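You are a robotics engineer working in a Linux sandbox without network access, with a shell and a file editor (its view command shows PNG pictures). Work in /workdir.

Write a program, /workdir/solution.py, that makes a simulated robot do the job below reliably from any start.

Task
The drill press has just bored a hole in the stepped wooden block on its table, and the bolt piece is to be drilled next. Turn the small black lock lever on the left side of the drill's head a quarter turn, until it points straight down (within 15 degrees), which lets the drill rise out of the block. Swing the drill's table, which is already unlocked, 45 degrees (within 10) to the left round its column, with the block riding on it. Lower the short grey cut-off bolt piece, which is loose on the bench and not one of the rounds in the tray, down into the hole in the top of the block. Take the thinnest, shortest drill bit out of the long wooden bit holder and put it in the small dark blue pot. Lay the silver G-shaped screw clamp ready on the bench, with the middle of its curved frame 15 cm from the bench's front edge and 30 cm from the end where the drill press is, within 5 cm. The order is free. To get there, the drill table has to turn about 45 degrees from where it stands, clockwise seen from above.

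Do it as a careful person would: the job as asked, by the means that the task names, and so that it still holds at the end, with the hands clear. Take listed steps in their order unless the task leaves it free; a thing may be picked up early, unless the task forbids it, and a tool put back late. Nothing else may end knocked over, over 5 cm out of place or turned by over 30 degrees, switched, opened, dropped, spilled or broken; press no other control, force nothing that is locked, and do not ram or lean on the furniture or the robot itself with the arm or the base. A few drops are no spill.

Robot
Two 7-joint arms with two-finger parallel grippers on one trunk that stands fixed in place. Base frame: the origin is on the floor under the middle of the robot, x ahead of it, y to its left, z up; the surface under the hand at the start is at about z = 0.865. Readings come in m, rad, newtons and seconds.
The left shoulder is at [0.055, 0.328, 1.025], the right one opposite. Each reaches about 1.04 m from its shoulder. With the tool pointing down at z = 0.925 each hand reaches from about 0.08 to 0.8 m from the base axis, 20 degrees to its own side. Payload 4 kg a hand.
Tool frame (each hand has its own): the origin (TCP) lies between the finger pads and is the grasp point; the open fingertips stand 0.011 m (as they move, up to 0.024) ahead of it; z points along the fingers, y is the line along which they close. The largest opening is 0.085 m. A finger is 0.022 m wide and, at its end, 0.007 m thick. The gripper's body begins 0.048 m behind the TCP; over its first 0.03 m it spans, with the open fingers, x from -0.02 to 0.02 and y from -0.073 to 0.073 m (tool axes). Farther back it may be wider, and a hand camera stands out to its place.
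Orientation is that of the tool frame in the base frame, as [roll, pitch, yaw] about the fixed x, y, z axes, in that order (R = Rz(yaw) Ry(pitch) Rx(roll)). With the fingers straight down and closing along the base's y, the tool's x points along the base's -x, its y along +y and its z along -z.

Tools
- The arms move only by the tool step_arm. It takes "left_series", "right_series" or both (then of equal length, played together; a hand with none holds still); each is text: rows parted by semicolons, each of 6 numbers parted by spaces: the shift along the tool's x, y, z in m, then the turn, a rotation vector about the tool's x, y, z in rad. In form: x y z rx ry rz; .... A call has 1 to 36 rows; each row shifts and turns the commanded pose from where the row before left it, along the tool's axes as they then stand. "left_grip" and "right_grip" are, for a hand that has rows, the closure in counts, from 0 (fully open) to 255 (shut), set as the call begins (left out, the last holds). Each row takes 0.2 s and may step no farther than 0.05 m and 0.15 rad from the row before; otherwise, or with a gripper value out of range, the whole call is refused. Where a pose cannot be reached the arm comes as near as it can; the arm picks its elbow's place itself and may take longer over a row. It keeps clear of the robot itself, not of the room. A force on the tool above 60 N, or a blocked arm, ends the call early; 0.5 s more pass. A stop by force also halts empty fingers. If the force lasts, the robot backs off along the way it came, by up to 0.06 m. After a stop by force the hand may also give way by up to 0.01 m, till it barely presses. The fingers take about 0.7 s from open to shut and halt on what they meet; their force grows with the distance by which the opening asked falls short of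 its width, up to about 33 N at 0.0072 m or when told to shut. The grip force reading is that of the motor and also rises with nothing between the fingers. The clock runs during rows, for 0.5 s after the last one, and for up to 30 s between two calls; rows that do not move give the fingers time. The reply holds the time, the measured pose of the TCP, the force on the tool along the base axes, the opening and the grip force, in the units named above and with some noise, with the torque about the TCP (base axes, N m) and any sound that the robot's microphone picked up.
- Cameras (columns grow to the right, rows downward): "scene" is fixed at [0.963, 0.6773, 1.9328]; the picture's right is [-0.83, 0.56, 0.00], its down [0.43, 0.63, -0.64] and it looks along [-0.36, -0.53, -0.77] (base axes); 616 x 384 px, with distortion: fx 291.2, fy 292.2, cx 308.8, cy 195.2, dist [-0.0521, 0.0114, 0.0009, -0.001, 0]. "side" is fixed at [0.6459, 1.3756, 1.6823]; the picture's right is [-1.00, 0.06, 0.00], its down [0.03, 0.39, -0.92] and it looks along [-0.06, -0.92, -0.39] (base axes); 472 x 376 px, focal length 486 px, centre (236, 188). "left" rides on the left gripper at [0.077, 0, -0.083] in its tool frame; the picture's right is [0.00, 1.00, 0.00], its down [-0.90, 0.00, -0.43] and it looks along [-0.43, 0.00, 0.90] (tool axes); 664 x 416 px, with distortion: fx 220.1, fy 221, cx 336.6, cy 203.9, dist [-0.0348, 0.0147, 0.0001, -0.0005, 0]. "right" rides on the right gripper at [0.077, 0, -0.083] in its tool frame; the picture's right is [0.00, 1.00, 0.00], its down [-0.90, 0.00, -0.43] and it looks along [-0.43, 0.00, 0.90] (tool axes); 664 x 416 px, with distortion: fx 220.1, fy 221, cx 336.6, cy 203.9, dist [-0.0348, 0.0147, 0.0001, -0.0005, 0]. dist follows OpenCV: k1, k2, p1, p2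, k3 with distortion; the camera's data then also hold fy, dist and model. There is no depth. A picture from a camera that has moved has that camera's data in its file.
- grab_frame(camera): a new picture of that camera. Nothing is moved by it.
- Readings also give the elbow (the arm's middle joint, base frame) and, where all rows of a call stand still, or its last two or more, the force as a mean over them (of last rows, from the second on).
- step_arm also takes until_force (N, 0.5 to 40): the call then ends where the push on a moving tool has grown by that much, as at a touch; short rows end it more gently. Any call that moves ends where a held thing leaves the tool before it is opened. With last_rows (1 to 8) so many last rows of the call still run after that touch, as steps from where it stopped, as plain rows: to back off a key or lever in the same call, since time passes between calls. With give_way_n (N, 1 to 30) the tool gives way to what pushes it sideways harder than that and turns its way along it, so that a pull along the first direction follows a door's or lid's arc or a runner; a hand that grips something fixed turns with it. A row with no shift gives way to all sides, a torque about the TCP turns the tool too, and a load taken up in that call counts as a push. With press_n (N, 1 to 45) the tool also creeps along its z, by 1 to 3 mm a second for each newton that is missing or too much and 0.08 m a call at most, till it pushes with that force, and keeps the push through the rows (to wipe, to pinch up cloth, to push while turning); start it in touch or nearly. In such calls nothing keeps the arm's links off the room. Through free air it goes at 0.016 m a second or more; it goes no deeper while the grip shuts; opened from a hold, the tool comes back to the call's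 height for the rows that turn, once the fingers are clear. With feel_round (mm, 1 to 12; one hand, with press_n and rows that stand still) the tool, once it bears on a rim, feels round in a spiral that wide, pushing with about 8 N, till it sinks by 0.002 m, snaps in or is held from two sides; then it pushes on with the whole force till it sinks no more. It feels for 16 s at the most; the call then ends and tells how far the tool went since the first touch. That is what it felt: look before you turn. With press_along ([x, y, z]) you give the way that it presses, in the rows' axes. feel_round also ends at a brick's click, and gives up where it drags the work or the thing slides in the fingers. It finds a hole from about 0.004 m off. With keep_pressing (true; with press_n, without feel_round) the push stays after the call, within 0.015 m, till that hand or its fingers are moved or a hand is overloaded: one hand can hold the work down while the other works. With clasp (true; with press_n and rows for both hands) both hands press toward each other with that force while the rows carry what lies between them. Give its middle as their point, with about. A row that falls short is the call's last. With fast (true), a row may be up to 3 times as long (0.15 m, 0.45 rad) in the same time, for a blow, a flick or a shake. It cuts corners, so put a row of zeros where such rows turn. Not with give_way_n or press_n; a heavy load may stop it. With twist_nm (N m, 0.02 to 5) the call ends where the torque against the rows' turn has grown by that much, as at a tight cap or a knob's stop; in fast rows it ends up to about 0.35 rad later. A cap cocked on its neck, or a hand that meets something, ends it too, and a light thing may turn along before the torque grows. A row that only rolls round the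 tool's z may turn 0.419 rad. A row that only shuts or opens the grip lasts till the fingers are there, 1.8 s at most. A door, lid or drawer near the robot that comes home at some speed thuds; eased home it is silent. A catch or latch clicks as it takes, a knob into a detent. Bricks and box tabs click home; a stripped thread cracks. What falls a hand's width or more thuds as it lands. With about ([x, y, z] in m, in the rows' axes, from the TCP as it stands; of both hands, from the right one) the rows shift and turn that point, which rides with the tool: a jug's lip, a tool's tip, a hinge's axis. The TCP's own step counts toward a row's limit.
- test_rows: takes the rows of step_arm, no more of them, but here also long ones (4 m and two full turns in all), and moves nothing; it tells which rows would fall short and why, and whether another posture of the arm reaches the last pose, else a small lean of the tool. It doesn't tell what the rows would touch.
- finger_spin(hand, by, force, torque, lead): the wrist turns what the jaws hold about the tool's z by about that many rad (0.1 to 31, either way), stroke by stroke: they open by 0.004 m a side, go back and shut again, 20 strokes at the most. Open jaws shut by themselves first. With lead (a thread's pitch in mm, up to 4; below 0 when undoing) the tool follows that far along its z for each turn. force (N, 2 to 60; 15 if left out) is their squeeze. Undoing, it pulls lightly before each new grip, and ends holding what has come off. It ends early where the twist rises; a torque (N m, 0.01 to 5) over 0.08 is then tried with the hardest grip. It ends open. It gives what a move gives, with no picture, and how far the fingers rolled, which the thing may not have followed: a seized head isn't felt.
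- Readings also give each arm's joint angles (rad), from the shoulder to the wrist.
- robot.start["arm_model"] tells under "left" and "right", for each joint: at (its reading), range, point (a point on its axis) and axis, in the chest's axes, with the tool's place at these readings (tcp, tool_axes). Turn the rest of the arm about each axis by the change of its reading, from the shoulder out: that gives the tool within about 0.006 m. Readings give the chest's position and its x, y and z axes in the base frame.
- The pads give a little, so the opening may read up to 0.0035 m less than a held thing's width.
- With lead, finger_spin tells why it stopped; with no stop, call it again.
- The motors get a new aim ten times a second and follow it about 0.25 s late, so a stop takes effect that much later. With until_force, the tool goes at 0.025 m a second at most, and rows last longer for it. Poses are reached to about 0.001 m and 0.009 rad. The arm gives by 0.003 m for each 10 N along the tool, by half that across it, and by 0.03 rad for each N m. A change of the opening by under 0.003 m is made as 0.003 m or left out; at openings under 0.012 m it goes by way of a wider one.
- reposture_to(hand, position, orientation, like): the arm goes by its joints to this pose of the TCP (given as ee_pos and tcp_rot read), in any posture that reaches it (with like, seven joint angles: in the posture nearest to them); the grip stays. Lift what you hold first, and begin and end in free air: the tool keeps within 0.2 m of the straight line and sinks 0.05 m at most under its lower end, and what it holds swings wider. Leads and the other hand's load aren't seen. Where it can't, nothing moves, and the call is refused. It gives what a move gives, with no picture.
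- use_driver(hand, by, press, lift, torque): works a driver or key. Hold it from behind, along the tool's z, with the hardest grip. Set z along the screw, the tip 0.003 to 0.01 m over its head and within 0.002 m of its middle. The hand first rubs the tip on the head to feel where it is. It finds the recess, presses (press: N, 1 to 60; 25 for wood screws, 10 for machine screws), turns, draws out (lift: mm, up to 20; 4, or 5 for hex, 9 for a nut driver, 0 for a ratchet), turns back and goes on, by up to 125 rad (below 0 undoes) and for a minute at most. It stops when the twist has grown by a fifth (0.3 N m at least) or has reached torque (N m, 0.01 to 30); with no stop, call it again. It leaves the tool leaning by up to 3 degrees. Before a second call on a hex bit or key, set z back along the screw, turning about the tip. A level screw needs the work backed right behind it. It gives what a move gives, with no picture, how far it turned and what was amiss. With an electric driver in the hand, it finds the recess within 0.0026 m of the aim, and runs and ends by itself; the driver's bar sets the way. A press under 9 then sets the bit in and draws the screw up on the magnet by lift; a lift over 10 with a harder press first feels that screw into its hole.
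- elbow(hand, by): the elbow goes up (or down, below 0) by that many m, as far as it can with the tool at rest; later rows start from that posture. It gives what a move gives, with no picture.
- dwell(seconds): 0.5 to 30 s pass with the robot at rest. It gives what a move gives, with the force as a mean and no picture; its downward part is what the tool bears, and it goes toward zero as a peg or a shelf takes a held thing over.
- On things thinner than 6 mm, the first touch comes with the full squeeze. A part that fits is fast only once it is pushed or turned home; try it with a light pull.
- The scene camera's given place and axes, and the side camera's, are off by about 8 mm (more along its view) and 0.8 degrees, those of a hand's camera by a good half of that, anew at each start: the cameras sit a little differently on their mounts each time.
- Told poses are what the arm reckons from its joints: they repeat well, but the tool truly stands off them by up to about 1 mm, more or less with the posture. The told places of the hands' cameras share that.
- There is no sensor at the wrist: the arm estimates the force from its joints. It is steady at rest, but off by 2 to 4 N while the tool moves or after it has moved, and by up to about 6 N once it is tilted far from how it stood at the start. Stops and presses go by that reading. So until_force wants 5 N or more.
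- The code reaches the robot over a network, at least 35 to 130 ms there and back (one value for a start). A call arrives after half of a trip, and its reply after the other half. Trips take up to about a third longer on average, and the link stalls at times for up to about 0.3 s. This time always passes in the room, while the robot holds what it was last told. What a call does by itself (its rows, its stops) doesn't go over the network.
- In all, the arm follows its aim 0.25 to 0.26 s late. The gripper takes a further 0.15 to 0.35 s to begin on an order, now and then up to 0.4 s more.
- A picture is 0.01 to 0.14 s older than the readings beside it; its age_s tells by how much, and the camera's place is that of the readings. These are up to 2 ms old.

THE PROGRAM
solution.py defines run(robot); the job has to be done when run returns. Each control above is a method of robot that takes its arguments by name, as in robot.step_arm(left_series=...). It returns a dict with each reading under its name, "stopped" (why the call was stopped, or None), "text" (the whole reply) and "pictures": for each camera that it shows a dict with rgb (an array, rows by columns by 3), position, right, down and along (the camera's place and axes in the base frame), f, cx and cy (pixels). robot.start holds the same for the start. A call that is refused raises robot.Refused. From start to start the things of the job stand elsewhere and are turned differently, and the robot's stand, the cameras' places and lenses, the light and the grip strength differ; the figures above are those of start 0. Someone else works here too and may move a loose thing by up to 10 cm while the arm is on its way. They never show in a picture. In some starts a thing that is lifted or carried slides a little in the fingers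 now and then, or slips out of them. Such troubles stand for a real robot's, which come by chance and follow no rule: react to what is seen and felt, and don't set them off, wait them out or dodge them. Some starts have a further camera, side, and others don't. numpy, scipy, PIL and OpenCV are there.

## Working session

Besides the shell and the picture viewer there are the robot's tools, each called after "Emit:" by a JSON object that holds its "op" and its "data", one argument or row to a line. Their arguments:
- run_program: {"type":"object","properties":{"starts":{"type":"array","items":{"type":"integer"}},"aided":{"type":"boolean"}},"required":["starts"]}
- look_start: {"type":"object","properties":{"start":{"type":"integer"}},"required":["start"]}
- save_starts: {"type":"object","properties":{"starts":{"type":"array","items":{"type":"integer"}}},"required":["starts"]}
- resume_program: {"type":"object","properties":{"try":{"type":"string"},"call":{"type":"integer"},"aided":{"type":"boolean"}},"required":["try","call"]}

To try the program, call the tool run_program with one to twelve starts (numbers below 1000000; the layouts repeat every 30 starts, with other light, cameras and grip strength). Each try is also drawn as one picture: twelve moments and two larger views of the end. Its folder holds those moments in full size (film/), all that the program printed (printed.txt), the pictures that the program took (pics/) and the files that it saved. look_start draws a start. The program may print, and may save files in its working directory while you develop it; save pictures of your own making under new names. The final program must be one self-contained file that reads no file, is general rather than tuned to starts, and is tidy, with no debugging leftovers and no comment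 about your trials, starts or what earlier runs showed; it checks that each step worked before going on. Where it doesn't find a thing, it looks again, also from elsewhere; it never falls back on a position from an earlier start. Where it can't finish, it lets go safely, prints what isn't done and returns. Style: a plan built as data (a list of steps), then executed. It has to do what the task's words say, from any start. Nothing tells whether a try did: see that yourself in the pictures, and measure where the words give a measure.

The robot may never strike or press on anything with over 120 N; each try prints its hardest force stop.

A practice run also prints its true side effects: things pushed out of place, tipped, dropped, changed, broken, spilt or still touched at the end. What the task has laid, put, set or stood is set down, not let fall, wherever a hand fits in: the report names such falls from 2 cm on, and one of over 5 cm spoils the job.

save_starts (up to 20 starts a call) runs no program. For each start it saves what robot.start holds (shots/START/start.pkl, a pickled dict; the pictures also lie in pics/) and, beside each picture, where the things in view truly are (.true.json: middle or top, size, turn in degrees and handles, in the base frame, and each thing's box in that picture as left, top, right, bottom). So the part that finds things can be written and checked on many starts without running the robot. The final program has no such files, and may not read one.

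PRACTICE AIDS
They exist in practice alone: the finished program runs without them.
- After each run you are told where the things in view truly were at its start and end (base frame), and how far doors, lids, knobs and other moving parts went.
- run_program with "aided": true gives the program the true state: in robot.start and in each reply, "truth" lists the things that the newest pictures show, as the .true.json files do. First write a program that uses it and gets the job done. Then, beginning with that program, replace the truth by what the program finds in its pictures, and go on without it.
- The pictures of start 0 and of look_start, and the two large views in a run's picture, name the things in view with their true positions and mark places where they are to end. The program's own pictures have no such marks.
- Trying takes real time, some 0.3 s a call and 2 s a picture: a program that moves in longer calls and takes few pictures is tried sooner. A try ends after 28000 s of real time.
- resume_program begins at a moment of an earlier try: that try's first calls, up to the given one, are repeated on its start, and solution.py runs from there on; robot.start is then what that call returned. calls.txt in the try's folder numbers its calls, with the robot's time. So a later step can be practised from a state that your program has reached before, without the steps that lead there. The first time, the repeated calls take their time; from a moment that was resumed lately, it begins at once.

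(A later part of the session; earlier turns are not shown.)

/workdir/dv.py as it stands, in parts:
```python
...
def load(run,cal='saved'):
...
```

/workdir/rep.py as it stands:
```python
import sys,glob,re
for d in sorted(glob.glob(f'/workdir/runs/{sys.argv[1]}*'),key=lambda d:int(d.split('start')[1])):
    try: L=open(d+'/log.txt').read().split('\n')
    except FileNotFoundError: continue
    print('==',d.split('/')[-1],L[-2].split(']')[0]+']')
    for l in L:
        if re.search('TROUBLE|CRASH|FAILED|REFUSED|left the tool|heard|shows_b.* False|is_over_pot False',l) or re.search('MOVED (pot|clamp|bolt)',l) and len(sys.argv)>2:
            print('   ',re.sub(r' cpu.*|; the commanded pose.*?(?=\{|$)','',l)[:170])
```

```bash
cd /workdir && cat > chk.py <<'E'
import sys,glob,pickle,numpy as np
for d in sorted(glob.glob(f'/workdir/runs/{sys.argv[1]}*'),key=lambda d:int(d.split('start')[1])):
    T={}
    with open(d+'/shots.pkl','rb') as f:
        while True:
            try: r=pickle.load(f)
            except EOFError: break
            T.update(r[6] or {})
    g=lambda n:np.array(T[n].get('centre',T[n].get('top')))
    b,h,bit,pot,c,w=map(g,('cut-off bolt piece','holding block bore','3 mm drill bit','dip pot','rusty screw clamp','workbench'))
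    print(d.split('/')[-1],'bolt',((b-h)*1000).round(),'bit',((bit-pot)*1000).round(),'clamp',((c-w+[0.45,0.92,0])[:2]*1000).round(),'lever',T['quill lock lever']['now'],'table',T['drill table']['now'])
E
python chk.py 043; python chk.py 044; python rep.py 044; grep -h "HELD clamp" runs/044_start18/log.txt | cut -c1-150; grep -h "shows_b" runs/04[34]*/log.txt | cut -d']' -f2 | sed 's/cpu.*//' | sort | uniq -c
```

```text
043_start16 bolt [ 1.  0. 14.] bit [-12.   0.   7.] clamp [143. 292.] lever -0.0 table 45.4
043_start17 bolt [ 1.  0. 14.] bit [12. -6.  7.] clamp [143. 292.] lever -0.0 table 45.3
043_start18 bolt [ 0.  1. 14.] bit [ 1. 12.  7.] clamp [139. 299.] lever -0.0 table 44.4
043_start19 bolt [ 0.  0. 14.] bit [ 10. -10.   8.] clamp [141. 293.] lever -0.0 table 45.2
043_start22 bolt [ 0.  0. 14.] bit [13.  0.  7.] clamp [139. 293.] lever -0.0 table 44.5
044_start18 bolt [ 0.  0. 14.] bit [ 0. -1. 10.] clamp [139. 297.] lever -0.0 table 44.5
044_start20 bolt [ 0.  0. 14.] bit [-6. 13.  8.] clamp [143. 297.] lever -0.0 table 44.9
044_start21 bolt [ 0.  0. 14.] bit [13.  2.  7.] clamp [141. 291.] lever -0.0 table 44.9
044_start23 bolt [ 0.  0. 14.] bit [ 5. 11.  6.] clamp [141. 303.] lever -0.0 table 44.8
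044_start24 bolt [ 0.  1. 14.] bit [12.  2.  7.] clamp [142. 289.] lever 2.6 table 44.5
== 044_start18 [216 416s]
== 044_start20 [215 422s]
== 044_start21 [214 419s]
== 044_start23 [219 419s]
== 044_start24 [220 428s]
[195 373s]   HELD clamp [23. 36. 33.] vs foot [ 1. -3.  4.] tilt 15 yaw -92.0 w 0.0248 T [ 0.08 -0.58  0.03]
[196 376s]   HELD clamp [23. 37. 33.] vs foot [ 0. -2.  4.] tilt 15 yaw -92.0 w 0.0248 T [ 0.15 -0.12 -0.12]
[197 376s]   HELD clamp [23. 37. 33.] vs foot [ 0. -3.  4.] tilt 15 yaw -92.0 w 0.0248 T [ 0.15  0.14 -0.36]
[198 379s]   HELD clamp [26. 37. 29.] vs foot [ 0. -4.  8.] tilt 2 yaw -91.0 w 0.0248 T [ 0.25 -0.22 -0.28]
[199 381s]   HELD clamp [26. 36. 29.] vs foot [ 1. -5.  8.] tilt 0 yaw -91.0 w 0.0248 T [ 0.3   0.13 -0.14]
     10    shows_bit True 
     10    shows_bolt True 
```

Emit:
{"op": "run_program", "data": {
  "starts": [25,26,27,28,29],
  "aided": true
}}

```text
start 25: the program ran to its end; ended at 442 s after 217 calls; force stops 0; side effects: none; picture: runs/045_start25/film.png
truly, at the start (base frame, m): quill lock lever middle [0.61, -0.403, 1.272], turned to 90.0 degrees (shut 0.0, open 90.0); drill table middle [0.676, -0.447, 0.978], turned to 0.0 degrees (shut 0.0, open 60.0); cut-off bolt piece middle [0.568, -0.087, 0.878], turned 25.0 degrees; holding block bore top [0.652, -0.461, 1.009], turned -90.0 degrees; 3 mm drill bit middle [0.91, 0.286, 0.903], turned 30.0 degrees; dip pot middle [1.003, -0.08, 0.89], turned -55.0 degrees; rusty screw clamp middle [0.541, 0.038, 0.877], turned -84.0 degrees; workbench top [0.65, 0.39, 0.865], turned -90.0 degrees; start button middle [0.589, -0.447, 1.289], slid to -0.0 (shut 0.0, open 0.004); vice jaw middle [0.57, 0.31, 0.897], slid to -0.0 (shut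 -0.035, open 0.03); chuck sleeve middle [0.652, -0.461, 1.155], turned to 0.0 degrees (shut -290.0, open 700.0); 9.5 mm drill bit middle [0.652, -0.461, 1.089], turned -90.0 degrees; chuck collar middle [0.652, -0.461, 1.179], turned to -0.0 degrees (shut 0.0, open 360.0); speed dial middle [0.582, -0.467, 1.319], turned to -0.0 degrees (shut 0.0, open 220.0); vice screw middle [0.57, 0.219, 0.908], turned to -0.0 degrees (shut -4200.0, open 3540.0); drill vice middle [0.57, 0.297, 0.893], turned -90.0 degrees
truly, at the end (base frame, m): quill lock lever middle [0.634, -0.401, 1.247], turned to 0.3 degrees (shut 0.0, open 90.0); drill table middle [0.708, -0.374, 0.978], turned to 44.8 degrees (shut 0.0, open 60.0); holding block bore top [0.681, -0.367, 1.009], turned -135.0 degrees; dip pot middle [1.003, -0.08, 0.89], turned -55.0 degrees; rusty screw clamp middle [0.342, -0.239, 0.877], turned -84.0 degrees; workbench top [0.65, 0.39, 0.865], turned -90.0 degrees; speed dial middle [0.582, -0.467, 1.319], turned to -0.0 degrees (shut 0.0, open 220.0); start button middle [0.589, -0.447, 1.289], slid to -0.0 (shut 0.0, open 0.004); chuck sleeve middle [0.652, -0.461, 1.191], turned to 0.0 degrees (shut -290.0, open 700.0); chuck collar middle [0.652, -0.461, 1.215], turned to -0.0 degrees (shut 0.0, open 360.0); 9.5 mm drill bit middle [0.652, -0.461, 1.125], turned -90.0 degrees; quill middle [0.652, -0.461, 1.292], slid to -0.036 (shut -0.036, open 0.014); feed handle middle [0.692, -0.543, 1.298], turned to -121.3 degrees (shut -122.0, open 48.0); pine packer middle [0.64, 0.53, 0.881], turned -98.0 degrees; clamp screw middle [0.317, -0.348, 0.878], turned to 0.0 degrees (shut -6120.0, open 10440.0)
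truly, parts that move: quill lock lever turns from 0 (shut) to 90 (open) degrees: 90 at the start, 0.3 to 90 on the way, 0.3 at the end; drill table turns from 0 (shut) to 60 (open) degrees: 0 at the start, 0 to 44.8 on the way, 44.8 at the end; start button slides from 0 (shut) to 4 (open) mm: -0 at the start, -0 to -0 on the way, -0 at the end; vice jaw slides from -35 (shut) to 30 (open) mm: -0 at the start, -0 to -0 on the way, -0 at the end; chuck sleeve turns from -290 (shut) to 700 (open) degrees: 0 at the start, 0 to 0 on the way, 0 at the end; chuck collar turns from 0 (shut) to 360 (open) degrees: -0 at the start, -0 to -0 on the way, -0 at the end; speed dial turns from 0 (shut) to 220 (open) degrees: -0 at the start, -0 to -0 on the way, -0 at the end; vice screw turns from -4200 (shut) to 3540 (open) degrees: -0 at the start, -0 to -0 on the way, -0 at the end
undone []

start 26: the program ran to its end; ended at 424 s after 213 calls; force stops 0; side effects: none; picture: runs/045_start26/film.png
truly, at the start (base frame, m): quill lock lever middle [0.61, -0.403, 1.272], turned to 90.0 degrees (shut 0.0, open 90.0); drill table middle [0.676, -0.447, 0.978], turned to 0.0 degrees (shut 0.0, open 60.0); cut-off bolt piece middle [0.381, -0.223, 0.878], turned 121.0 degrees; holding block bore top [0.652, -0.461, 1.009], turned -90.0 degrees; dip pot middle [1.01, 0.069, 0.89], turned 98.0 degrees; rusty screw clamp middle [0.552, -0.005, 0.877], turned -90.0 degrees; workbench top [0.65, 0.39, 0.865], turned -90.0 degrees; start button middle [0.589, -0.447, 1.289], slid to -0.0 (shut 0.0, open 0.004); vice jaw middle [0.57, 0.31, 0.897], slid to -0.0 (shut -0.035, open 0.03); chuck sleeve middle [0.652, -0.461, 1.155], turned to 0.0 degrees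 (shut -290.0, open 700.0); 9.5 mm drill bit middle [0.652, -0.461, 1.089], turned -90.0 degrees; stop button middle [0.592, -0.485, 1.289], slid to -0.0 (shut 0.0, open 0.004); chuck collar middle [0.652, -0.461, 1.179], turned to -0.0 degrees (shut 0.0, open 360.0); speed dial middle [0.582, -0.467, 1.319], turned to -0.0 degrees (shut 0.0, open 220.0); vice screw middle [0.57, 0.219, 0.908], turned to -0.0 degrees (shut -4200.0, open 3540.0); drill vice middle [0.57, 0.297, 0.893], turned -90.0 degrees
truly, at the end (base frame, m): quill lock lever middle [0.635, -0.401, 1.247], turned to -0.0 degrees (shut 0.0, open 90.0); drill table middle [0.709, -0.373, 0.978], turned to 45.2 degrees (shut 0.0, open 60.0); holding block bore top [0.681, -0.366, 1.009], turned -136.0 degrees; dip pot middle [1.01, 0.069, 0.89], turned 98.0 degrees; rusty screw clamp middle [0.341, -0.236, 0.877], turned -90.0 degrees; stop button middle [0.592, -0.485, 1.289], slid to -0.0 (shut 0.0, open 0.004); speed dial middle [0.582, -0.467, 1.319], turned to -0.0 degrees (shut 0.0, open 220.0); start button middle [0.589, -0.447, 1.289], slid to -0.0 (shut 0.0, open 0.004); chuck sleeve middle [0.652, -0.461, 1.191], turned to 0.0 degrees (shut -290.0, open 700.0); chuck collar middle [0.652, -0.461, 1.215], turned to -0.0 degrees (shut 0.0, open 360.0); 9.5 mm drill bit middle [0.652, -0.461, 1.125], turned -90.0 degrees; feed handle middle [0.692, -0.543, 1.298], turned to -121.3 degrees (shut -122.0, open 48.0); quill middle [0.652, -0.461, 1.292], slid to -0.036 (shut -0.036, open 0.014); hammer middle [0.59, 0.76, 0.881], turned 0.0 degrees
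truly, parts that move: quill lock lever turns from 0 (shut) to 90 (open) degrees: 90 at the start, -0 to 90 on the way, -0 at the end; drill table turns from 0 (shut) to 60 (open) degrees: 0 at the start, 0 to 45.2 on the way, 45.2 at the end; start button slides from 0 (shut) to 4 (open) mm: -0 at the start, -0 to -0 on the way, -0 at the end; vice jaw slides from -35 (shut) to 30 (open) mm: -0 at the start, -0 to -0 on the way, -0 at the end; chuck sleeve turns from -290 (shut) to 700 (open) degrees: 0 at the start, 0 to 0 on the way, 0 at the end; stop button slides from 0 (shut) to 4 (open) mm: -0 at the start, -0 to -0 on the way, -0 at the end; chuck collar turns from 0 (shut) to 360 (open) degrees: -0 at the start, -0 to -0 on the way, -0 at the end; speed dial turns from 0 (shut) to 220 (open) degrees: -0 at the start, -0 to -0 on the way, -0 at the end
undone []

start 27: the program ran to its end; ended at 426 s after 213 calls; force stops 0; side effects: none; picture: runs/045_start27/film.png
truly, at the start (base frame, m): quill lock lever middle [0.61, -0.403, 1.272], turned to 90.0 degrees (shut 0.0, open 90.0); drill table middle [0.676, -0.447, 0.978], turned to 0.0 degrees (shut 0.0, open 60.0); cut-off bolt piece middle [0.582, -0.116, 0.878], turned -4.0 degrees; holding block bore top [0.652, -0.461, 1.009], turned -90.0 degrees; dip pot middle [0.834, 0.1, 0.89], turned -144.0 degrees; rusty screw clamp middle [0.552, -0.005, 0.877], turned -90.0 degrees; workbench top [0.65, 0.39, 0.865], turned -90.0 degrees; start button middle [0.589, -0.447, 1.289], slid to -0.0 (shut 0.0, open 0.004); vice jaw middle [0.57, 0.31, 0.897], slid to -0.0 (shut -0.035, open 0.03); chuck sleeve middle [0.652, -0.461, 1.155], turned to 0.0 degrees (shut -290.0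, open 700.0); 9.5 mm drill bit middle [0.652, -0.461, 1.089], turned -90.0 degrees; chuck collar middle [0.652, -0.461, 1.179], turned to -0.0 degrees (shut 0.0, open 360.0); speed dial middle [0.582, -0.467, 1.319], turned to -0.0 degrees (shut 0.0, open 220.0); vice screw middle [0.57, 0.219, 0.908], turned to -0.0 degrees (shut -4200.0, open 3540.0); drill vice middle [0.57, 0.297, 0.893], turned -90.0 degrees; split holding block middle [0.652, -0.455, 1.01], turned -90.0 degrees
truly, at the end (base frame, m): quill lock lever middle [0.633, -0.401, 1.247], turned to 3.6 degrees (shut 0.0, open 90.0); drill table middle [0.708, -0.374, 0.978], turned to 44.5 degrees (shut 0.0, open 60.0); cut-off bolt piece middle [0.681, -0.366, 1.023], turned -149.0 degrees; holding block bore top [0.68, -0.366, 1.009], turned -136.0 degrees; 3 mm drill bit middle [0.83, 0.088, 0.897], turned 15.0 degrees; dip pot middle [0.834, 0.1, 0.89], turned -145.0 degrees; rusty screw clamp middle [0.34, -0.236, 0.877], turned -89.0 degrees; speed dial middle [0.582, -0.467, 1.319], turned to -0.0 degrees (shut 0.0, open 220.0); start button middle [0.589, -0.447, 1.289], slid to -0.0 (shut 0.0, open 0.004); third chuck jaw middle [0.644, -0.46, 1.176], slid to 0.0 (shut -0.002, open 0.004); first chuck jaw middle [0.655, -0.467, 1.176], slid to 0.0 (shut -0.002, open 0.004); chuck sleeve middle [0.652, -0.461, 1.191], turned to 0.0 degrees (shut -290.0, open 700.0); chuck collar middle [0.652, -0.461, 1.215], turned to -0.0 degrees (shut 0.0, open 360.0); 9.5 mm drill bit middle [0.652, -0.461, 1.125], turned -90.0 degrees; quill middle [0.652, -0.461, 1.292], slid to -0.036 (shut -0.036, open 0.014); feed handle middle [0.692, -0.543, 1.298], turned to -121.3 degrees (shut -122.0, open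 48.0)
truly, parts that move: quill lock lever turns from 0 (shut) to 90 (open) degrees: 90 at the start, 3.6 to 90 on the way, 3.6 at the end; drill table turns from 0 (shut) to 60 (open) degrees: 0 at the start, 0 to 44.5 on the way, 44.5 at the end; start button slides from 0 (shut) to 4 (open) mm: -0 at the start, -0 to -0 on the way, -0 at the end; vice jaw slides from -35 (shut) to 30 (open) mm: -0 at the start, -0 to -0 on the way, -0 at the end; chuck sleeve turns from -290 (shut) to 700 (open) degrees: 0 at the start, 0 to 0 on the way, 0 at the end; chuck collar turns from 0 (shut) to 360 (open) degrees: -0 at the start, -0 to -0 on the way, -0 at the end; speed dial turns from 0 (shut) to 220 (open) degrees: -0 at the start, -0 to -0 on the way, -0 at the end; vice screw turns from -4200 (shut) to 3540 (open) degrees: -0 at the start, -0 to -0 on the way, -0 at the end
undone []

start 28: the program ran to its end; ended at 444 s after 232 calls; force stops 0; side effects: none; picture: runs/045_start28/film.png
truly, at the start (base frame, m): quill lock lever middle [0.61, -0.303, 1.272], turned to 90.0 degrees (shut 0.0, open 90.0); drill table middle [0.676, -0.347, 0.978], turned to 0.0 degrees (shut 0.0, open 60.0); cut-off bolt piece middle [0.469, -0.24, 0.878], turned -43.0 degrees; holding block bore top [0.652, -0.361, 1.009], turned -90.0 degrees; 3 mm drill bit middle [0.91, 0.386, 0.903], turned 30.0 degrees; dip pot middle [0.811, 0.186, 0.89], turned -165.0 degrees; rusty screw clamp middle [0.552, 0.095, 0.877], turned -90.0 degrees; workbench top [0.65, 0.49, 0.865], turned -90.0 degrees; start button middle [0.589, -0.347, 1.289], slid to -0.0 (shut 0.0, open 0.004); stop button middle [0.592, -0.385, 1.289], slid to -0.0 (shut 0.0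, open 0.004); chuck sleeve middle [0.652, -0.361, 1.155], turned to 0.0 degrees (shut -290.0, open 700.0); 9.5 mm drill bit middle [0.652, -0.361, 1.089], turned -90.0 degrees; chuck collar middle [0.652, -0.361, 1.179], turned to -0.0 degrees (shut 0.0, open 360.0); speed dial middle [0.582, -0.367, 1.319], turned to -0.0 degrees (shut 0.0, open 220.0); vice screw middle [0.57, 0.319, 0.908], turned to -0.0 degrees (shut -4200.0, open 3540.0); split holding block middle [0.652, -0.355, 1.01], turned -90.0 degrees
truly, at the end (base frame, m): quill lock lever middle [0.635, -0.301, 1.247], turned to -0.0 degrees (shut 0.0, open 90.0); drill table middle [0.709, -0.273, 0.978], turned to 45.7 degrees (shut 0.0, open 60.0); cut-off bolt piece middle [0.683, -0.265, 1.023], turned -69.0 degrees; holding block bore top [0.684, -0.265, 1.009], turned -138.0 degrees; dip pot middle [0.811, 0.186, 0.89], turned -165.0 degrees; rusty screw clamp middle [0.344, -0.14, 0.877], turned -74.0 degrees; workbench top [0.65, 0.49, 0.865], turned -90.0 degrees; pine offcut middle [0.55, 0.64, 0.875], turned -78.0 degrees; stop button middle [0.592, -0.385, 1.289], slid to -0.0 (shut 0.0, open 0.004); speed dial middle [0.582, -0.367, 1.319], turned to -0.0 degrees (shut 0.0, open 220.0); start button middle [0.589, -0.347, 1.289], slid to -0.0 (shut 0.0, open 0.004); feed handle middle [0.692, -0.443, 1.298], turned to -121.3 degrees (shut -122.0, open 48.0); chuck sleeve middle [0.652, -0.361, 1.191], turned to 0.0 degrees (shut -290.0, open 700.0); chuck collar middle [0.652, -0.361, 1.215], turned to -0.0 degrees (shut 0.0, open 360.0); 9.5 mm drill bit middle [0.652, -0.361, 1.125], turned -90.0 degrees; pine packer middle [0.64, 0.63, 0.881], turned -98.0 degrees
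truly, parts that move: quill lock lever turns from 0 (shut) to 90 (open) degrees: 90 at the start, -0 to 90 on the way, -0 at the end; drill table turns from 0 (shut) to 60 (open) degrees: 0 at the start, 0 to 45.7 on the way, 45.7 at the end; start button slides from 0 (shut) to 4 (open) mm: -0 at the start, -0 to -0 on the way, -0 at the end; stop button slides from 0 (shut) to 4 (open) mm: -0 at the start, -0 to -0 on the way, -0 at the end; chuck sleeve turns from -290 (shut) to 700 (open) degrees: 0 at the start, 0 to 0 on the way, 0 at the end; chuck collar turns from 0 (shut) to 360 (open) degrees: -0 at the start, -0 to -0 on the way, -0 at the end; speed dial turns from 0 (shut) to 220 (open) degrees: -0 at the start, -0 to -0 on the way, -0 at the end; vice screw turns from -4200 (shut) to 3540 (open) degrees: -0 at the start, -0 to -0 on the way, -0 at the end
lay the clamp ready: the clamp is no longer where it was seen
undone []

start 29: the program ran to its end; ended at 434 s after 217 calls; force stops 0; side effects: none; picture: runs/045_start29/film.png
truly, at the start (base frame, m): quill lock lever middle [0.71, -0.303, 1.272], turned to 90.0 degrees (shut 0.0, open 90.0); drill table middle [0.776, -0.347, 0.978], turned to 0.0 degrees (shut 0.0, open 60.0); cut-off bolt piece middle [0.38, -0.224, 0.878], turned 8.0 degrees; holding block bore top [0.752, -0.361, 1.009], turned -90.0 degrees; dip pot middle [0.948, -0.119, 0.89], turned -10.0 degrees; rusty screw clamp middle [0.644, 0.013, 0.877], turned -83.0 degrees; workbench top [0.75, 0.49, 0.865], turned -90.0 degrees; start button middle [0.689, -0.347, 1.289], slid to -0.0 (shut 0.0, open 0.004); stop button middle [0.692, -0.385, 1.289], slid to -0.0 (shut 0.0, open 0.004);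 speed dial middle [0.682, -0.367, 1.319], turned to -0.0 degrees (shut 0.0, open 220.0); vice screw middle [0.67, 0.319, 0.908], turned to -0.0 degrees (shut -4200.0, open 3540.0); chuck sleeve middle [0.752, -0.361, 1.155], turned to 0.0 degrees (shut -290.0, open 700.0); 9.5 mm drill bit middle [0.752, -0.361, 1.089], turned -90.0 degrees; chuck collar middle [0.752, -0.361, 1.179], turned to -0.0 degrees (shut 0.0, open 360.0); vice jaw middle [0.67, 0.41, 0.897], slid to -0.0 (shut -0.035, open 0.03); drill vice middle [0.67, 0.397, 0.893], turned -90.0 degrees
truly, at the end (base frame, m): quill lock lever middle [0.734, -0.301, 1.247], turned to 0.9 degrees (shut 0.0, open 90.0); drill table middle [0.808, -0.274, 0.978], turned to 44.8 degrees (shut 0.0, open 60.0); cut-off bolt piece middle [0.781, -0.267, 1.023], turned 11.0 degrees; holding block bore top [0.781, -0.267, 1.009], turned -136.0 degrees; dip pot middle [0.948, -0.119, 0.89], turned -10.0 degrees; rusty screw clamp middle [0.44, -0.13, 0.877], turned -82.0 degrees; pine offcut middle [0.65, 0.64, 0.875], turned -78.0 degrees; stop button middle [0.692, -0.385, 1.289], slid to -0.0 (shut 0.0, open 0.004); speed dial middle [0.682, -0.367, 1.319], turned to -0.0 degrees (shut 0.0, open 220.0); start button middle [0.689, -0.347, 1.289], slid to -0.0 (shut 0.0, open 0.004)
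truly, parts that move: quill lock lever turns from 0 (shut) to 90 (open) degrees: 90 at the start, 0.9 to 90 on the way, 0.9 at the end; drill table turns from 0 (shut) to 60 (open) degrees: 0 at the start, 0 to 44.8 on the way, 44.8 at the end; start button slides from 0 (shut) to 4 (open) mm: -0 at the start, -0 to -0 on the way, -0 at the end; stop button slides from 0 (shut) to 4 (open) mm: -0 at the start, -0 to -0 on the way, -0 at the end; speed dial turns from 0 (shut) to 220 (open) degrees: -0 at the start, -0 to -0 on the way, -0 at the end; vice screw turns from -4200 (shut) to 3540 (open) degrees: -0 at the start, -0 to -0 on the way, -0 at the end; chuck sleeve turns from -290 (shut) to 700 (open) degrees: 0 at the start, 0 to 0 on the way, 0 at the end; chuck collar turns from 0 (shut) to 360 (open) degrees: -0 at the start, -0 to -0 on the way, -0 at the end
undone []
```

```bash
cd /workdir && python chk.py 045; python rep.py 045
```

```text
045_start25 bolt [ 0.  0. 14.] bit [0. 0. 1.] clamp [142. 291.] lever 0.3 table 44.8
045_start26 bolt [-1.  0. 14.] bit [11. -4.  7.] clamp [141. 294.] lever -0.0 table 45.2
045_start27 bolt [ 1.  0. 14.] bit [ -4. -12.   7.] clamp [140. 294.] lever 3.6 table 44.5
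045_start28 bolt [-1.  0. 14.] bit [ 2.  0. 10.] clamp [144. 290.] lever -0.0 table 45.7
045_start29 bolt [ 0.  0. 14.] bit [-9.  7.  7.] clamp [140. 300.] lever 0.9 table 44.8
== 045_start25 [217 442s]
== 045_start26 [213 424s]
== 045_start27 [213 426s]
== 045_start28 [232 444s]
    [190 368s]   recheck FAILED
    [190 368s] TROUBLE the clamp is no longer where it was seen
== 045_start29 [217 434s]
```

Emit:
{"op": "run_program", "data": {
  "starts": [2,4,5,6,10],
  "aided": true
}}

```text
start 2: the program ran to its end; ended at 449 s after 228 calls; force stops 0; side effects: none; picture: runs/046_start2/film.png
truly, at the start (base frame, m): quill lock lever middle [0.61, -0.203, 1.272], turned to 90.0 degrees (shut 0.0, open 90.0); drill table middle [0.676, -0.247, 0.978], turned to 0.0 degrees (shut 0.0, open 60.0); cut-off bolt piece middle [0.277, -0.092, 0.878], turned -39.0 degrees; holding block bore top [0.652, -0.261, 1.009], turned -90.0 degrees; dip pot middle [1.003, 0.131, 0.89], turned -140.0 degrees; rusty screw clamp middle [0.552, 0.195, 0.877], turned -90.0 degrees; workbench top [0.65, 0.59, 0.865], turned -90.0 degrees; stop button middle [0.592, -0.285, 1.289], slid to -0.0 (shut 0.0, open 0.004); start button middle [0.589, -0.247, 1.289], slid to -0.0 (shut 0.0, open 0.004); chuck sleeve middle [0.652, -0.261, 1.155], turned to 0.0 degrees (shut -290.0, open 700.0); speed dial middle [0.582, -0.267, 1.319], turned to -0.0 degrees (shut 0.0, open 220.0); 9.5 mm drill bit middle [0.652, -0.261, 1.089], turned -90.0 degrees; chuck collar middle [0.652, -0.261, 1.179], turned to -0.0 degrees (shut 0.0, open 360.0); vice screw middle [0.57, 0.419, 0.908], turned to -0.0 degrees (shut -4200.0, open 3540.0); quill middle [0.652,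 -0.261, 1.256], slid to -0.0 (shut -0.036, open 0.014); split holding block middle [0.652, -0.255, 1.01], turned -90.0 degrees
truly, at the end (base frame, m): quill lock lever middle [0.635, -0.201, 1.247], turned to -0.0 degrees (shut 0.0, open 90.0); drill table middle [0.709, -0.173, 0.978], turned to 45.4 degrees (shut 0.0, open 60.0); holding block bore top [0.683, -0.165, 1.009], turned -135.0 degrees; dip pot middle [1.003, 0.131, 0.89], turned -140.0 degrees; rusty screw clamp middle [0.341, -0.033, 0.877], turned -90.0 degrees; workbench top [0.65, 0.59, 0.865], turned -90.0 degrees; pine offcut middle [0.55, 0.74, 0.875], turned -78.0 degrees; vice jaw middle [0.57, 0.51, 0.897], slid to -0.0 (shut -0.035, open 0.03); drill vice middle [0.57, 0.497, 0.893], turned -90.0 degrees; vice screw middle [0.57, 0.419, 0.908], turned to -0.0 degrees (shut -4200.0, open 3540.0); pine packer middle [0.64, 0.73, 0.881], turned -98.0 degrees; middle bench drawer middle [0.401, 0.52, 0.743], slid to 0.0 (shut 0.0, open 0.34)
truly, parts that move: quill lock lever turns from 0 (shut) to 90 (open) degrees: 90 at the start, -0 to 90 on the way, -0 at the end; drill table turns from 0 (shut) to 60 (open) degrees: 0 at the start, 0 to 45.4 on the way, 45.4 at the end; stop button slides from 0 (shut) to 4 (open) mm: -0 at the start, -0 to -0 on the way, -0 at the end; start button slides from 0 (shut) to 4 (open) mm: -0 at the start, -0 to -0 on the way, -0 at the end; chuck sleeve turns from -290 (shut) to 700 (open) degrees: 0 at the start, 0 to 0 on the way, 0 at the end; speed dial turns from 0 (shut) to 220 (open) degrees: -0 at the start, -0 to -0 on the way, -0 at the end; chuck collar turns from 0 (shut) to 360 (open) degrees: -0 at the start, -0 to -0 on the way, -0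 at the end; vice screw turns from -4200 (shut) to 3540 (open) degrees: -0 at the start, -0 to -0 on the way, -0 at the end
undone []

start 4: the program ran to its end; ended at 506 s after 252 calls; force stops 0; side effects: none; picture: runs/046_start4/film.png
truly, at the start (base frame, m): quill lock lever middle [0.61, -0.403, 1.272], turned to 90.0 degrees (shut 0.0, open 90.0); drill table middle [0.676, -0.447, 0.978], turned to 0.0 degrees (shut 0.0, open 60.0); cut-off bolt piece middle [0.495, -0.114, 0.878], turned -68.0 degrees; holding block bore top [0.652, -0.461, 1.009], turned -90.0 degrees; dip pot middle [0.98, -0.066, 0.89], turned 177.0 degrees; rusty screw clamp middle [0.552, -0.005, 0.877], turned -90.0 degrees; workbench top [0.65, 0.39, 0.865], turned -90.0 degrees; start button middle [0.589, -0.447, 1.289], slid to -0.0 (shut 0.0, open 0.004); vice jaw middle [0.57, 0.31, 0.897], slid to -0.0 (shut -0.035, open 0.03); chuck sleeve middle [0.652, -0.461, 1.155], turned to 0.0 degrees (shut -290.0, open 700.0); 9.5 mm drill bit middle [0.652, -0.461, 1.089], turned -90.0 degrees; stop button middle [0.592, -0.485, 1.289], slid to -0.0 (shut 0.0, open 0.004); chuck collar middle [0.652, -0.461, 1.179], turned to -0.0 degrees (shut 0.0, open 360.0); speed dial middle [0.582, -0.467, 1.319], turned to -0.0 degrees (shut 0.0, open 220.0); vice screw middle [0.57, 0.219, 0.908], turned to -0.0 degrees (shut -4200.0, open 3540.0); drill vice middle [0.57, 0.297, 0.893], turned -90.0 degrees
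truly, at the end (base frame, m): quill lock lever middle [0.635, -0.401, 1.247], turned to -0.0 degrees (shut 0.0, open 90.0); drill table middle [0.709, -0.373, 0.978], turned to 45.1 degrees (shut 0.0, open 60.0); cut-off bolt piece middle [0.682, -0.367, 1.023], turned 144.0 degrees; holding block bore top [0.682, -0.367, 1.009], turned -136.0 degrees; 3 mm drill bit middle [0.966, -0.065, 0.898], turned 81.0 degrees; dip pot middle [0.98, -0.066, 0.89], turned 177.0 degrees; rusty screw clamp middle [0.34, -0.233, 0.877], turned -90.0 degrees; workbench top [0.65, 0.39, 0.865], turned -90.0 degrees; stop button middle [0.592, -0.485, 1.289], slid to -0.0 (shut 0.0, open 0.004); speed dial middle [0.582, -0.467, 1.319], turned to -0.0 degrees (shut 0.0, open 220.0); start button middle [0.589, -0.447, 1.289], slid to -0.0 (shut 0.0, open 0.004); chuck sleeve middle [0.652, -0.461, 1.191], turned to 0.0 degrees (shut -290.0, open 700.0); chuck collar middle [0.652, -0.461, 1.215], turned to -0.0 degrees (shut 0.0, open 360.0); 9.5 mm drill bit middle [0.652, -0.461, 1.125], turned -90.0 degrees; quill middle [0.652, -0.461, 1.292], slid to -0.036 (shut -0.036, open 0.014); feed handle middle [0.692, -0.543, 1.298], turned to -121.3 degrees (shut -122.0, open 48.0)
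truly, parts that move: quill lock lever turns from 0 (shut) to 90 (open) degrees: 90 at the start, -0 to 90 on the way, -0 at the end; drill table turns from 0 (shut) to 60 (open) degrees: 0 at the start, 0 to 45.1 on the way, 45.1 at the end; start button slides from 0 (shut) to 4 (open) mm: -0 at the start, -0 to -0 on the way, -0 at the end; vice jaw slides from -35 (shut) to 30 (open) mm: -0 at the start, -0 to -0 on the way, -0 at the end; chuck sleeve turns from -290 (shut) to 700 (open) degrees: 0 at the start, 0 to 0 on the way, 0 at the end; stop button slides from 0 (shut) to 4 (open) mm: -0 at the start, -0 to -0 on the way, -0 at the end; chuck collar turns from 0 (shut) to 360 (open) degrees: -0 at the start, -0 to -0 on the way, -0 at the end; speed dial turns from 0 (shut) to 220 (open) degrees: -0 at the start, -0 to -0 on the way, -0 at the end
undone []

start 5: the program ran to its end; ended at 682 s after 344 calls; force stops 0; side effects: none; picture: runs/046_start5/film.png
truly, at the start (base frame, m): quill lock lever middle [0.66, -0.353, 1.272], turned to 90.0 degrees (shut 0.0, open 90.0); drill table middle [0.726, -0.397, 0.978], turned to 0.0 degrees (shut 0.0, open 60.0); cut-off bolt piece middle [0.514, -0.117, 0.878], turned -27.0 degrees; holding block bore top [0.702, -0.411, 1.009], turned -90.0 degrees; dip pot middle [0.884, 0.259, 0.89], turned 27.0 degrees; rusty screw clamp middle [0.602, 0.045, 0.877], turned -90.0 degrees; workbench top [0.7, 0.44, 0.865], turned -90.0 degrees; start button middle [0.639, -0.397, 1.289], slid to -0.0 (shut 0.0, open 0.004); stop button middle [0.642, -0.435, 1.289], slid to -0.0 (shut 0.0, open 0.004); speed dial middle [0.632, -0.417, 1.319], turned to -0.0 degrees (shut 0.0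, open 220.0); chuck sleeve middle [0.702, -0.411, 1.155], turned to 0.0 degrees (shut -290.0, open 700.0); vice screw middle [0.62, 0.269, 0.908], turned to -0.0 degrees (shut -4200.0, open 3540.0); 9.5 mm drill bit middle [0.702, -0.411, 1.089], turned -90.0 degrees; vice jaw middle [0.62, 0.36, 0.897], slid to -0.0 (shut -0.035, open 0.03); chuck collar middle [0.702, -0.411, 1.179], turned to -0.0 degrees (shut 0.0, open 360.0); drill vice middle [0.62, 0.347, 0.893], turned -90.0 degrees
truly, at the end (base frame, m): quill lock lever middle [0.685, -0.351, 1.247], turned to -0.0 degrees (shut 0.0, open 90.0); drill table middle [0.759, -0.323, 0.978], turned to 45.5 degrees (shut 0.0, open 60.0); holding block bore top [0.734, -0.315, 1.009], turned -137.0 degrees; dip pot middle [0.884, 0.259, 0.89], turned 28.0 degrees; rusty screw clamp middle [0.392, -0.19, 0.877], turned -83.0 degrees; workbench top [0.7, 0.44, 0.865], turned -90.0 degrees; stop button middle [0.642, -0.435, 1.289], slid to -0.0 (shut 0.0, open 0.004); speed dial middle [0.632, -0.417, 1.319], turned to -0.0 degrees (shut 0.0, open 220.0); start button middle [0.639, -0.397, 1.289], slid to -0.0 (shut 0.0, open 0.004); pine offcut middle [0.6, 0.59, 0.875], turned -78.0 degrees; chuck sleeve middle [0.702, -0.411, 1.191], turned to 0.0 degrees (shut -290.0, open 700.0); chuck collar middle [0.702, -0.411, 1.215], turned to -0.0 degrees (shut 0.0, open 360.0); 9.5 mm drill bit middle [0.702, -0.411, 1.125], turned -90.0 degrees; feed handle middle [0.742, -0.493, 1.298], turned to -121.3 degrees (shut -122.0, open 48.0); quill middle [0.702, -0.411, 1.292], slid to -0.036 (shut -0.036, open 0.014); pine packer middle [0.69, 0.58, 0.881], turned -98.0 degrees
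truly, parts that move: quill lock lever turns from 0 (shut) to 90 (open) degrees: 90 at the start, -0 to 90 on the way, -0 at the end; drill table turns from 0 (shut) to 60 (open) degrees: 0 at the start, 0 to 45.5 on the way, 45.5 at the end; start button slides from 0 (shut) to 4 (open) mm: -0 at the start, -0 to -0 on the way, -0 at the end; stop button slides from 0 (shut) to 4 (open) mm: -0 at the start, -0 to -0 on the way, -0 at the end; speed dial turns from 0 (shut) to 220 (open) degrees: -0 at the start, -0 to -0 on the way, -0 at the end; chuck sleeve turns from -290 (shut) to 700 (open) degrees: 0 at the start, 0 to 0 on the way, 0 at the end; vice screw turns from -4200 (shut) to 3540 (open) degrees: -0 at the start, -0 to -0 on the way, -0 at the end; vice jaw slides from -35 (shut) to 30 (open) mm: -0 at the start, -0 to -0 on the way, -0 at the end
have the bolt within reach: neither arm finds a clear way to the bolt
have the bolt within reach: neither arm finds a clear way to the bolt
lay the clamp ready: the clamp did not come between the fingers
undone []

start 6: the program ran to its end; ended at 444 s after 233 calls; force stops 0; side effects: none; picture: runs/046_start6/film.png
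truly, at the start (base frame, m): quill lock lever middle [0.61, -0.203, 1.272], turned to 90.0 degrees (shut 0.0, open 90.0); drill table middle [0.676, -0.247, 0.978], turned to 0.0 degrees (shut 0.0, open 60.0); cut-off bolt piece middle [0.451, 0.116, 0.878], turned 17.0 degrees; holding block bore top [0.652, -0.261, 1.009], turned -90.0 degrees; 3 mm drill bit middle [0.91, 0.486, 0.903], turned 30.0 degrees; dip pot middle [1.034, 0.134, 0.89], turned 57.0 degrees; rusty screw clamp middle [0.552, 0.195, 0.877], turned -90.0 degrees; workbench top [0.65, 0.59, 0.865], turned -90.0 degrees; stop button middle [0.592, -0.285, 1.289], slid to -0.0 (shut 0.0, open 0.004); start button middle [0.589, -0.247, 1.289], slid to -0.0 (shut 0.0, open 0.004); chuck sleeve middle [0.652, -0.261, 1.155], turned to 0.0 degrees (shut -290.0, open 700.0); speed dial middle [0.582, -0.267, 1.319], turned to -0.0 degrees (shut 0.0, open 220.0); 9.5 mm drill bit middle [0.652, -0.261, 1.089], turned -90.0 degrees; chuck collar middle [0.652, -0.261, 1.179], turned to -0.0 degrees (shut 0.0, open 360.0); vice screw middle [0.57, 0.419, 0.908], turned to -0.0 degrees (shut -4200.0, open 3540.0); quill middle [0.652, -0.261, 1.256], slid to -0.0 (shut -0.036, open 0.014)
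truly, at the end (base frame, m): quill lock lever middle [0.634, -0.201, 1.247], turned to 0.5 degrees (shut 0.0, open 90.0); drill table middle [0.707, -0.174, 0.978], turned to 44.3 degrees (shut 0.0, open 60.0); holding block bore top [0.688, -0.167, 1.009], turned -139.0 degrees; dip pot middle [1.034, 0.134, 0.89], turned 57.0 degrees; rusty screw clamp middle [0.34, -0.037, 0.877], turned -80.0 degrees; workbench top [0.65, 0.59, 0.865], turned -90.0 degrees; pine offcut middle [0.55, 0.74, 0.875], turned -78.0 degrees; vice jaw middle [0.57, 0.51, 0.897], slid to -0.0 (shut -0.035, open 0.03); drill vice middle [0.57, 0.497, 0.893], turned -90.0 degrees; vice screw middle [0.57, 0.419, 0.908], turned to -0.0 degrees (shut -4200.0, open 3540.0); pine packer middle [0.64, 0.73, 0.881], turned -98.0 degrees; middle bench drawer middle [0.401, 0.52, 0.743], slid to 0.0 (shut 0.0, open 0.34)
truly, parts that move: quill lock lever turns from 0 (shut) to 90 (open) degrees: 90 at the start, 0.5 to 90 on the way, 0.5 at the end; drill table turns from 0 (shut) to 60 (open) degrees: 0 at the start, 0 to 44.3 on the way, 44.3 at the end; stop button slides from 0 (shut) to 4 (open) mm: -0 at the start, -0 to -0 on the way, -0 at the end; start button slides from 0 (shut) to 4 (open) mm: -0 at the start, -0 to -0 on the way, -0 at the end; chuck sleeve turns from -290 (shut) to 700 (open) degrees: 0 at the start, 0 to 0 on the way, 0 at the end; speed dial turns from 0 (shut) to 220 (open) degrees: -0 at the start, -0 to -0 on the way, -0 at the end; chuck collar turns from 0 (shut) to 360 (open) degrees: -0 at the start, -0 to -0 on the way, -0 at the end; vice screw turns from -4200 (shut) to 3540 (open) degrees: -0 at the start, -0 to -0 on the way, -0 at the end
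lay the clamp ready: the clamp is no longer where it was seen
undone []

start 10: the program ran to its end; ended at 556 s after 312 calls; force stops 0; side effects: none; picture: runs/046_start10/film.png
truly, at the start (base frame, m): quill lock lever middle [0.61, -0.103, 1.272], turned to 90.0 degrees (shut 0.0, open 90.0); drill table middle [0.676, -0.147, 0.978], turned to 0.0 degrees (shut 0.0, open 60.0); cut-off bolt piece middle [0.395, 0.069, 0.878], turned -165.0 degrees; holding block bore top [0.652, -0.161, 1.009], turned -90.0 degrees; 3 mm drill bit middle [0.91, 0.586, 0.903], turned 30.0 degrees; dip pot middle [1.056, 0.251, 0.89], turned 17.0 degrees; rusty screw clamp middle [0.552, 0.295, 0.877], turned -90.0 degrees; workbench top [0.65, 0.69, 0.865], turned -90.0 degrees; clamp pad middle [0.515, 0.284, 0.877], slid to 0.0 (shut -0.034, open 0.058); clamp screw middle [0.515, 0.189, 0.878], turned to -0.0 degrees (shut -6120.0, open 10440.0); start button middle [0.589, -0.147, 1.289], slid to -0.0 (shut 0.0, open 0.004); speed dial middle [0.582, -0.167, 1.319], turned to -0.0 degrees (shut 0.0, open 220.0); chuck sleeve middle [0.652, -0.161, 1.155], turned to 0.0 degrees (shut -290.0, open 700.0); 9.5 mm drill bit middle [0.652, -0.161, 1.089], turned -90.0 degrees; chuck collar middle [0.652, -0.161, 1.179], turned to -0.0 degrees (shut 0.0, open 360.0); vice screw middle [0.57, 0.519, 0.908], turned to -0.0 degrees (shut -4200.0, open 3540.0)
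truly, at the end (base frame, m): quill lock lever middle [0.635, -0.101, 1.247], turned to -0.0 degrees (shut 0.0, open 90.0); drill table middle [0.708, -0.074, 0.978], turned to 44.7 degrees (shut 0.0, open 60.0); holding block bore top [0.69, -0.066, 1.009], turned -136.0 degrees; dip pot middle [1.056, 0.251, 0.89], turned 17.0 degrees; rusty screw clamp middle [0.342, 0.062, 0.877], turned -90.0 degrees; workbench top [0.65, 0.69, 0.865], turned -90.0 degrees; vice jaw middle [0.57, 0.61, 0.897], slid to -0.0 (shut -0.035, open 0.03); vice screw middle [0.57, 0.519, 0.908], turned to -0.0 degrees (shut -4200.0, open 3540.0); drill vice middle [0.57, 0.597, 0.893], turned -90.0 degrees
truly, parts that move: quill lock lever turns from 0 (shut) to 90 (open) degrees: 90 at the start, -0 to 90 on the way, -0 at the end; drill table turns from 0 (shut) to 60 (open) degrees: 0 at the start, 0 to 44.7 on the way, 44.7 at the end; clamp pad slides from -34 (shut) to 58 (open) mm: 0 at the start, 0 to 0 on the way, 0 at the end; clamp screw turns from -6120 (shut) to 10440 (open) degrees: -0 at the start, -0 to -0 on the way, 0 at the end; start button slides from 0 (shut) to 4 (open) mm: -0 at the start, -0 to -0 on the way, -0 at the end; speed dial turns from 0 (shut) to 220 (open) degrees: -0 at the start, -0 to -0 on the way, -0 at the end; chuck sleeve turns from -290 (shut) to 700 (open) degrees: 0 at the start, 0 to 0 on the way, 0 at the end; chuck collar turns from 0 (shut) to 360 (open) degrees: -0 at the start, -0 to -0 on the way, -0 at the end
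undone []
```

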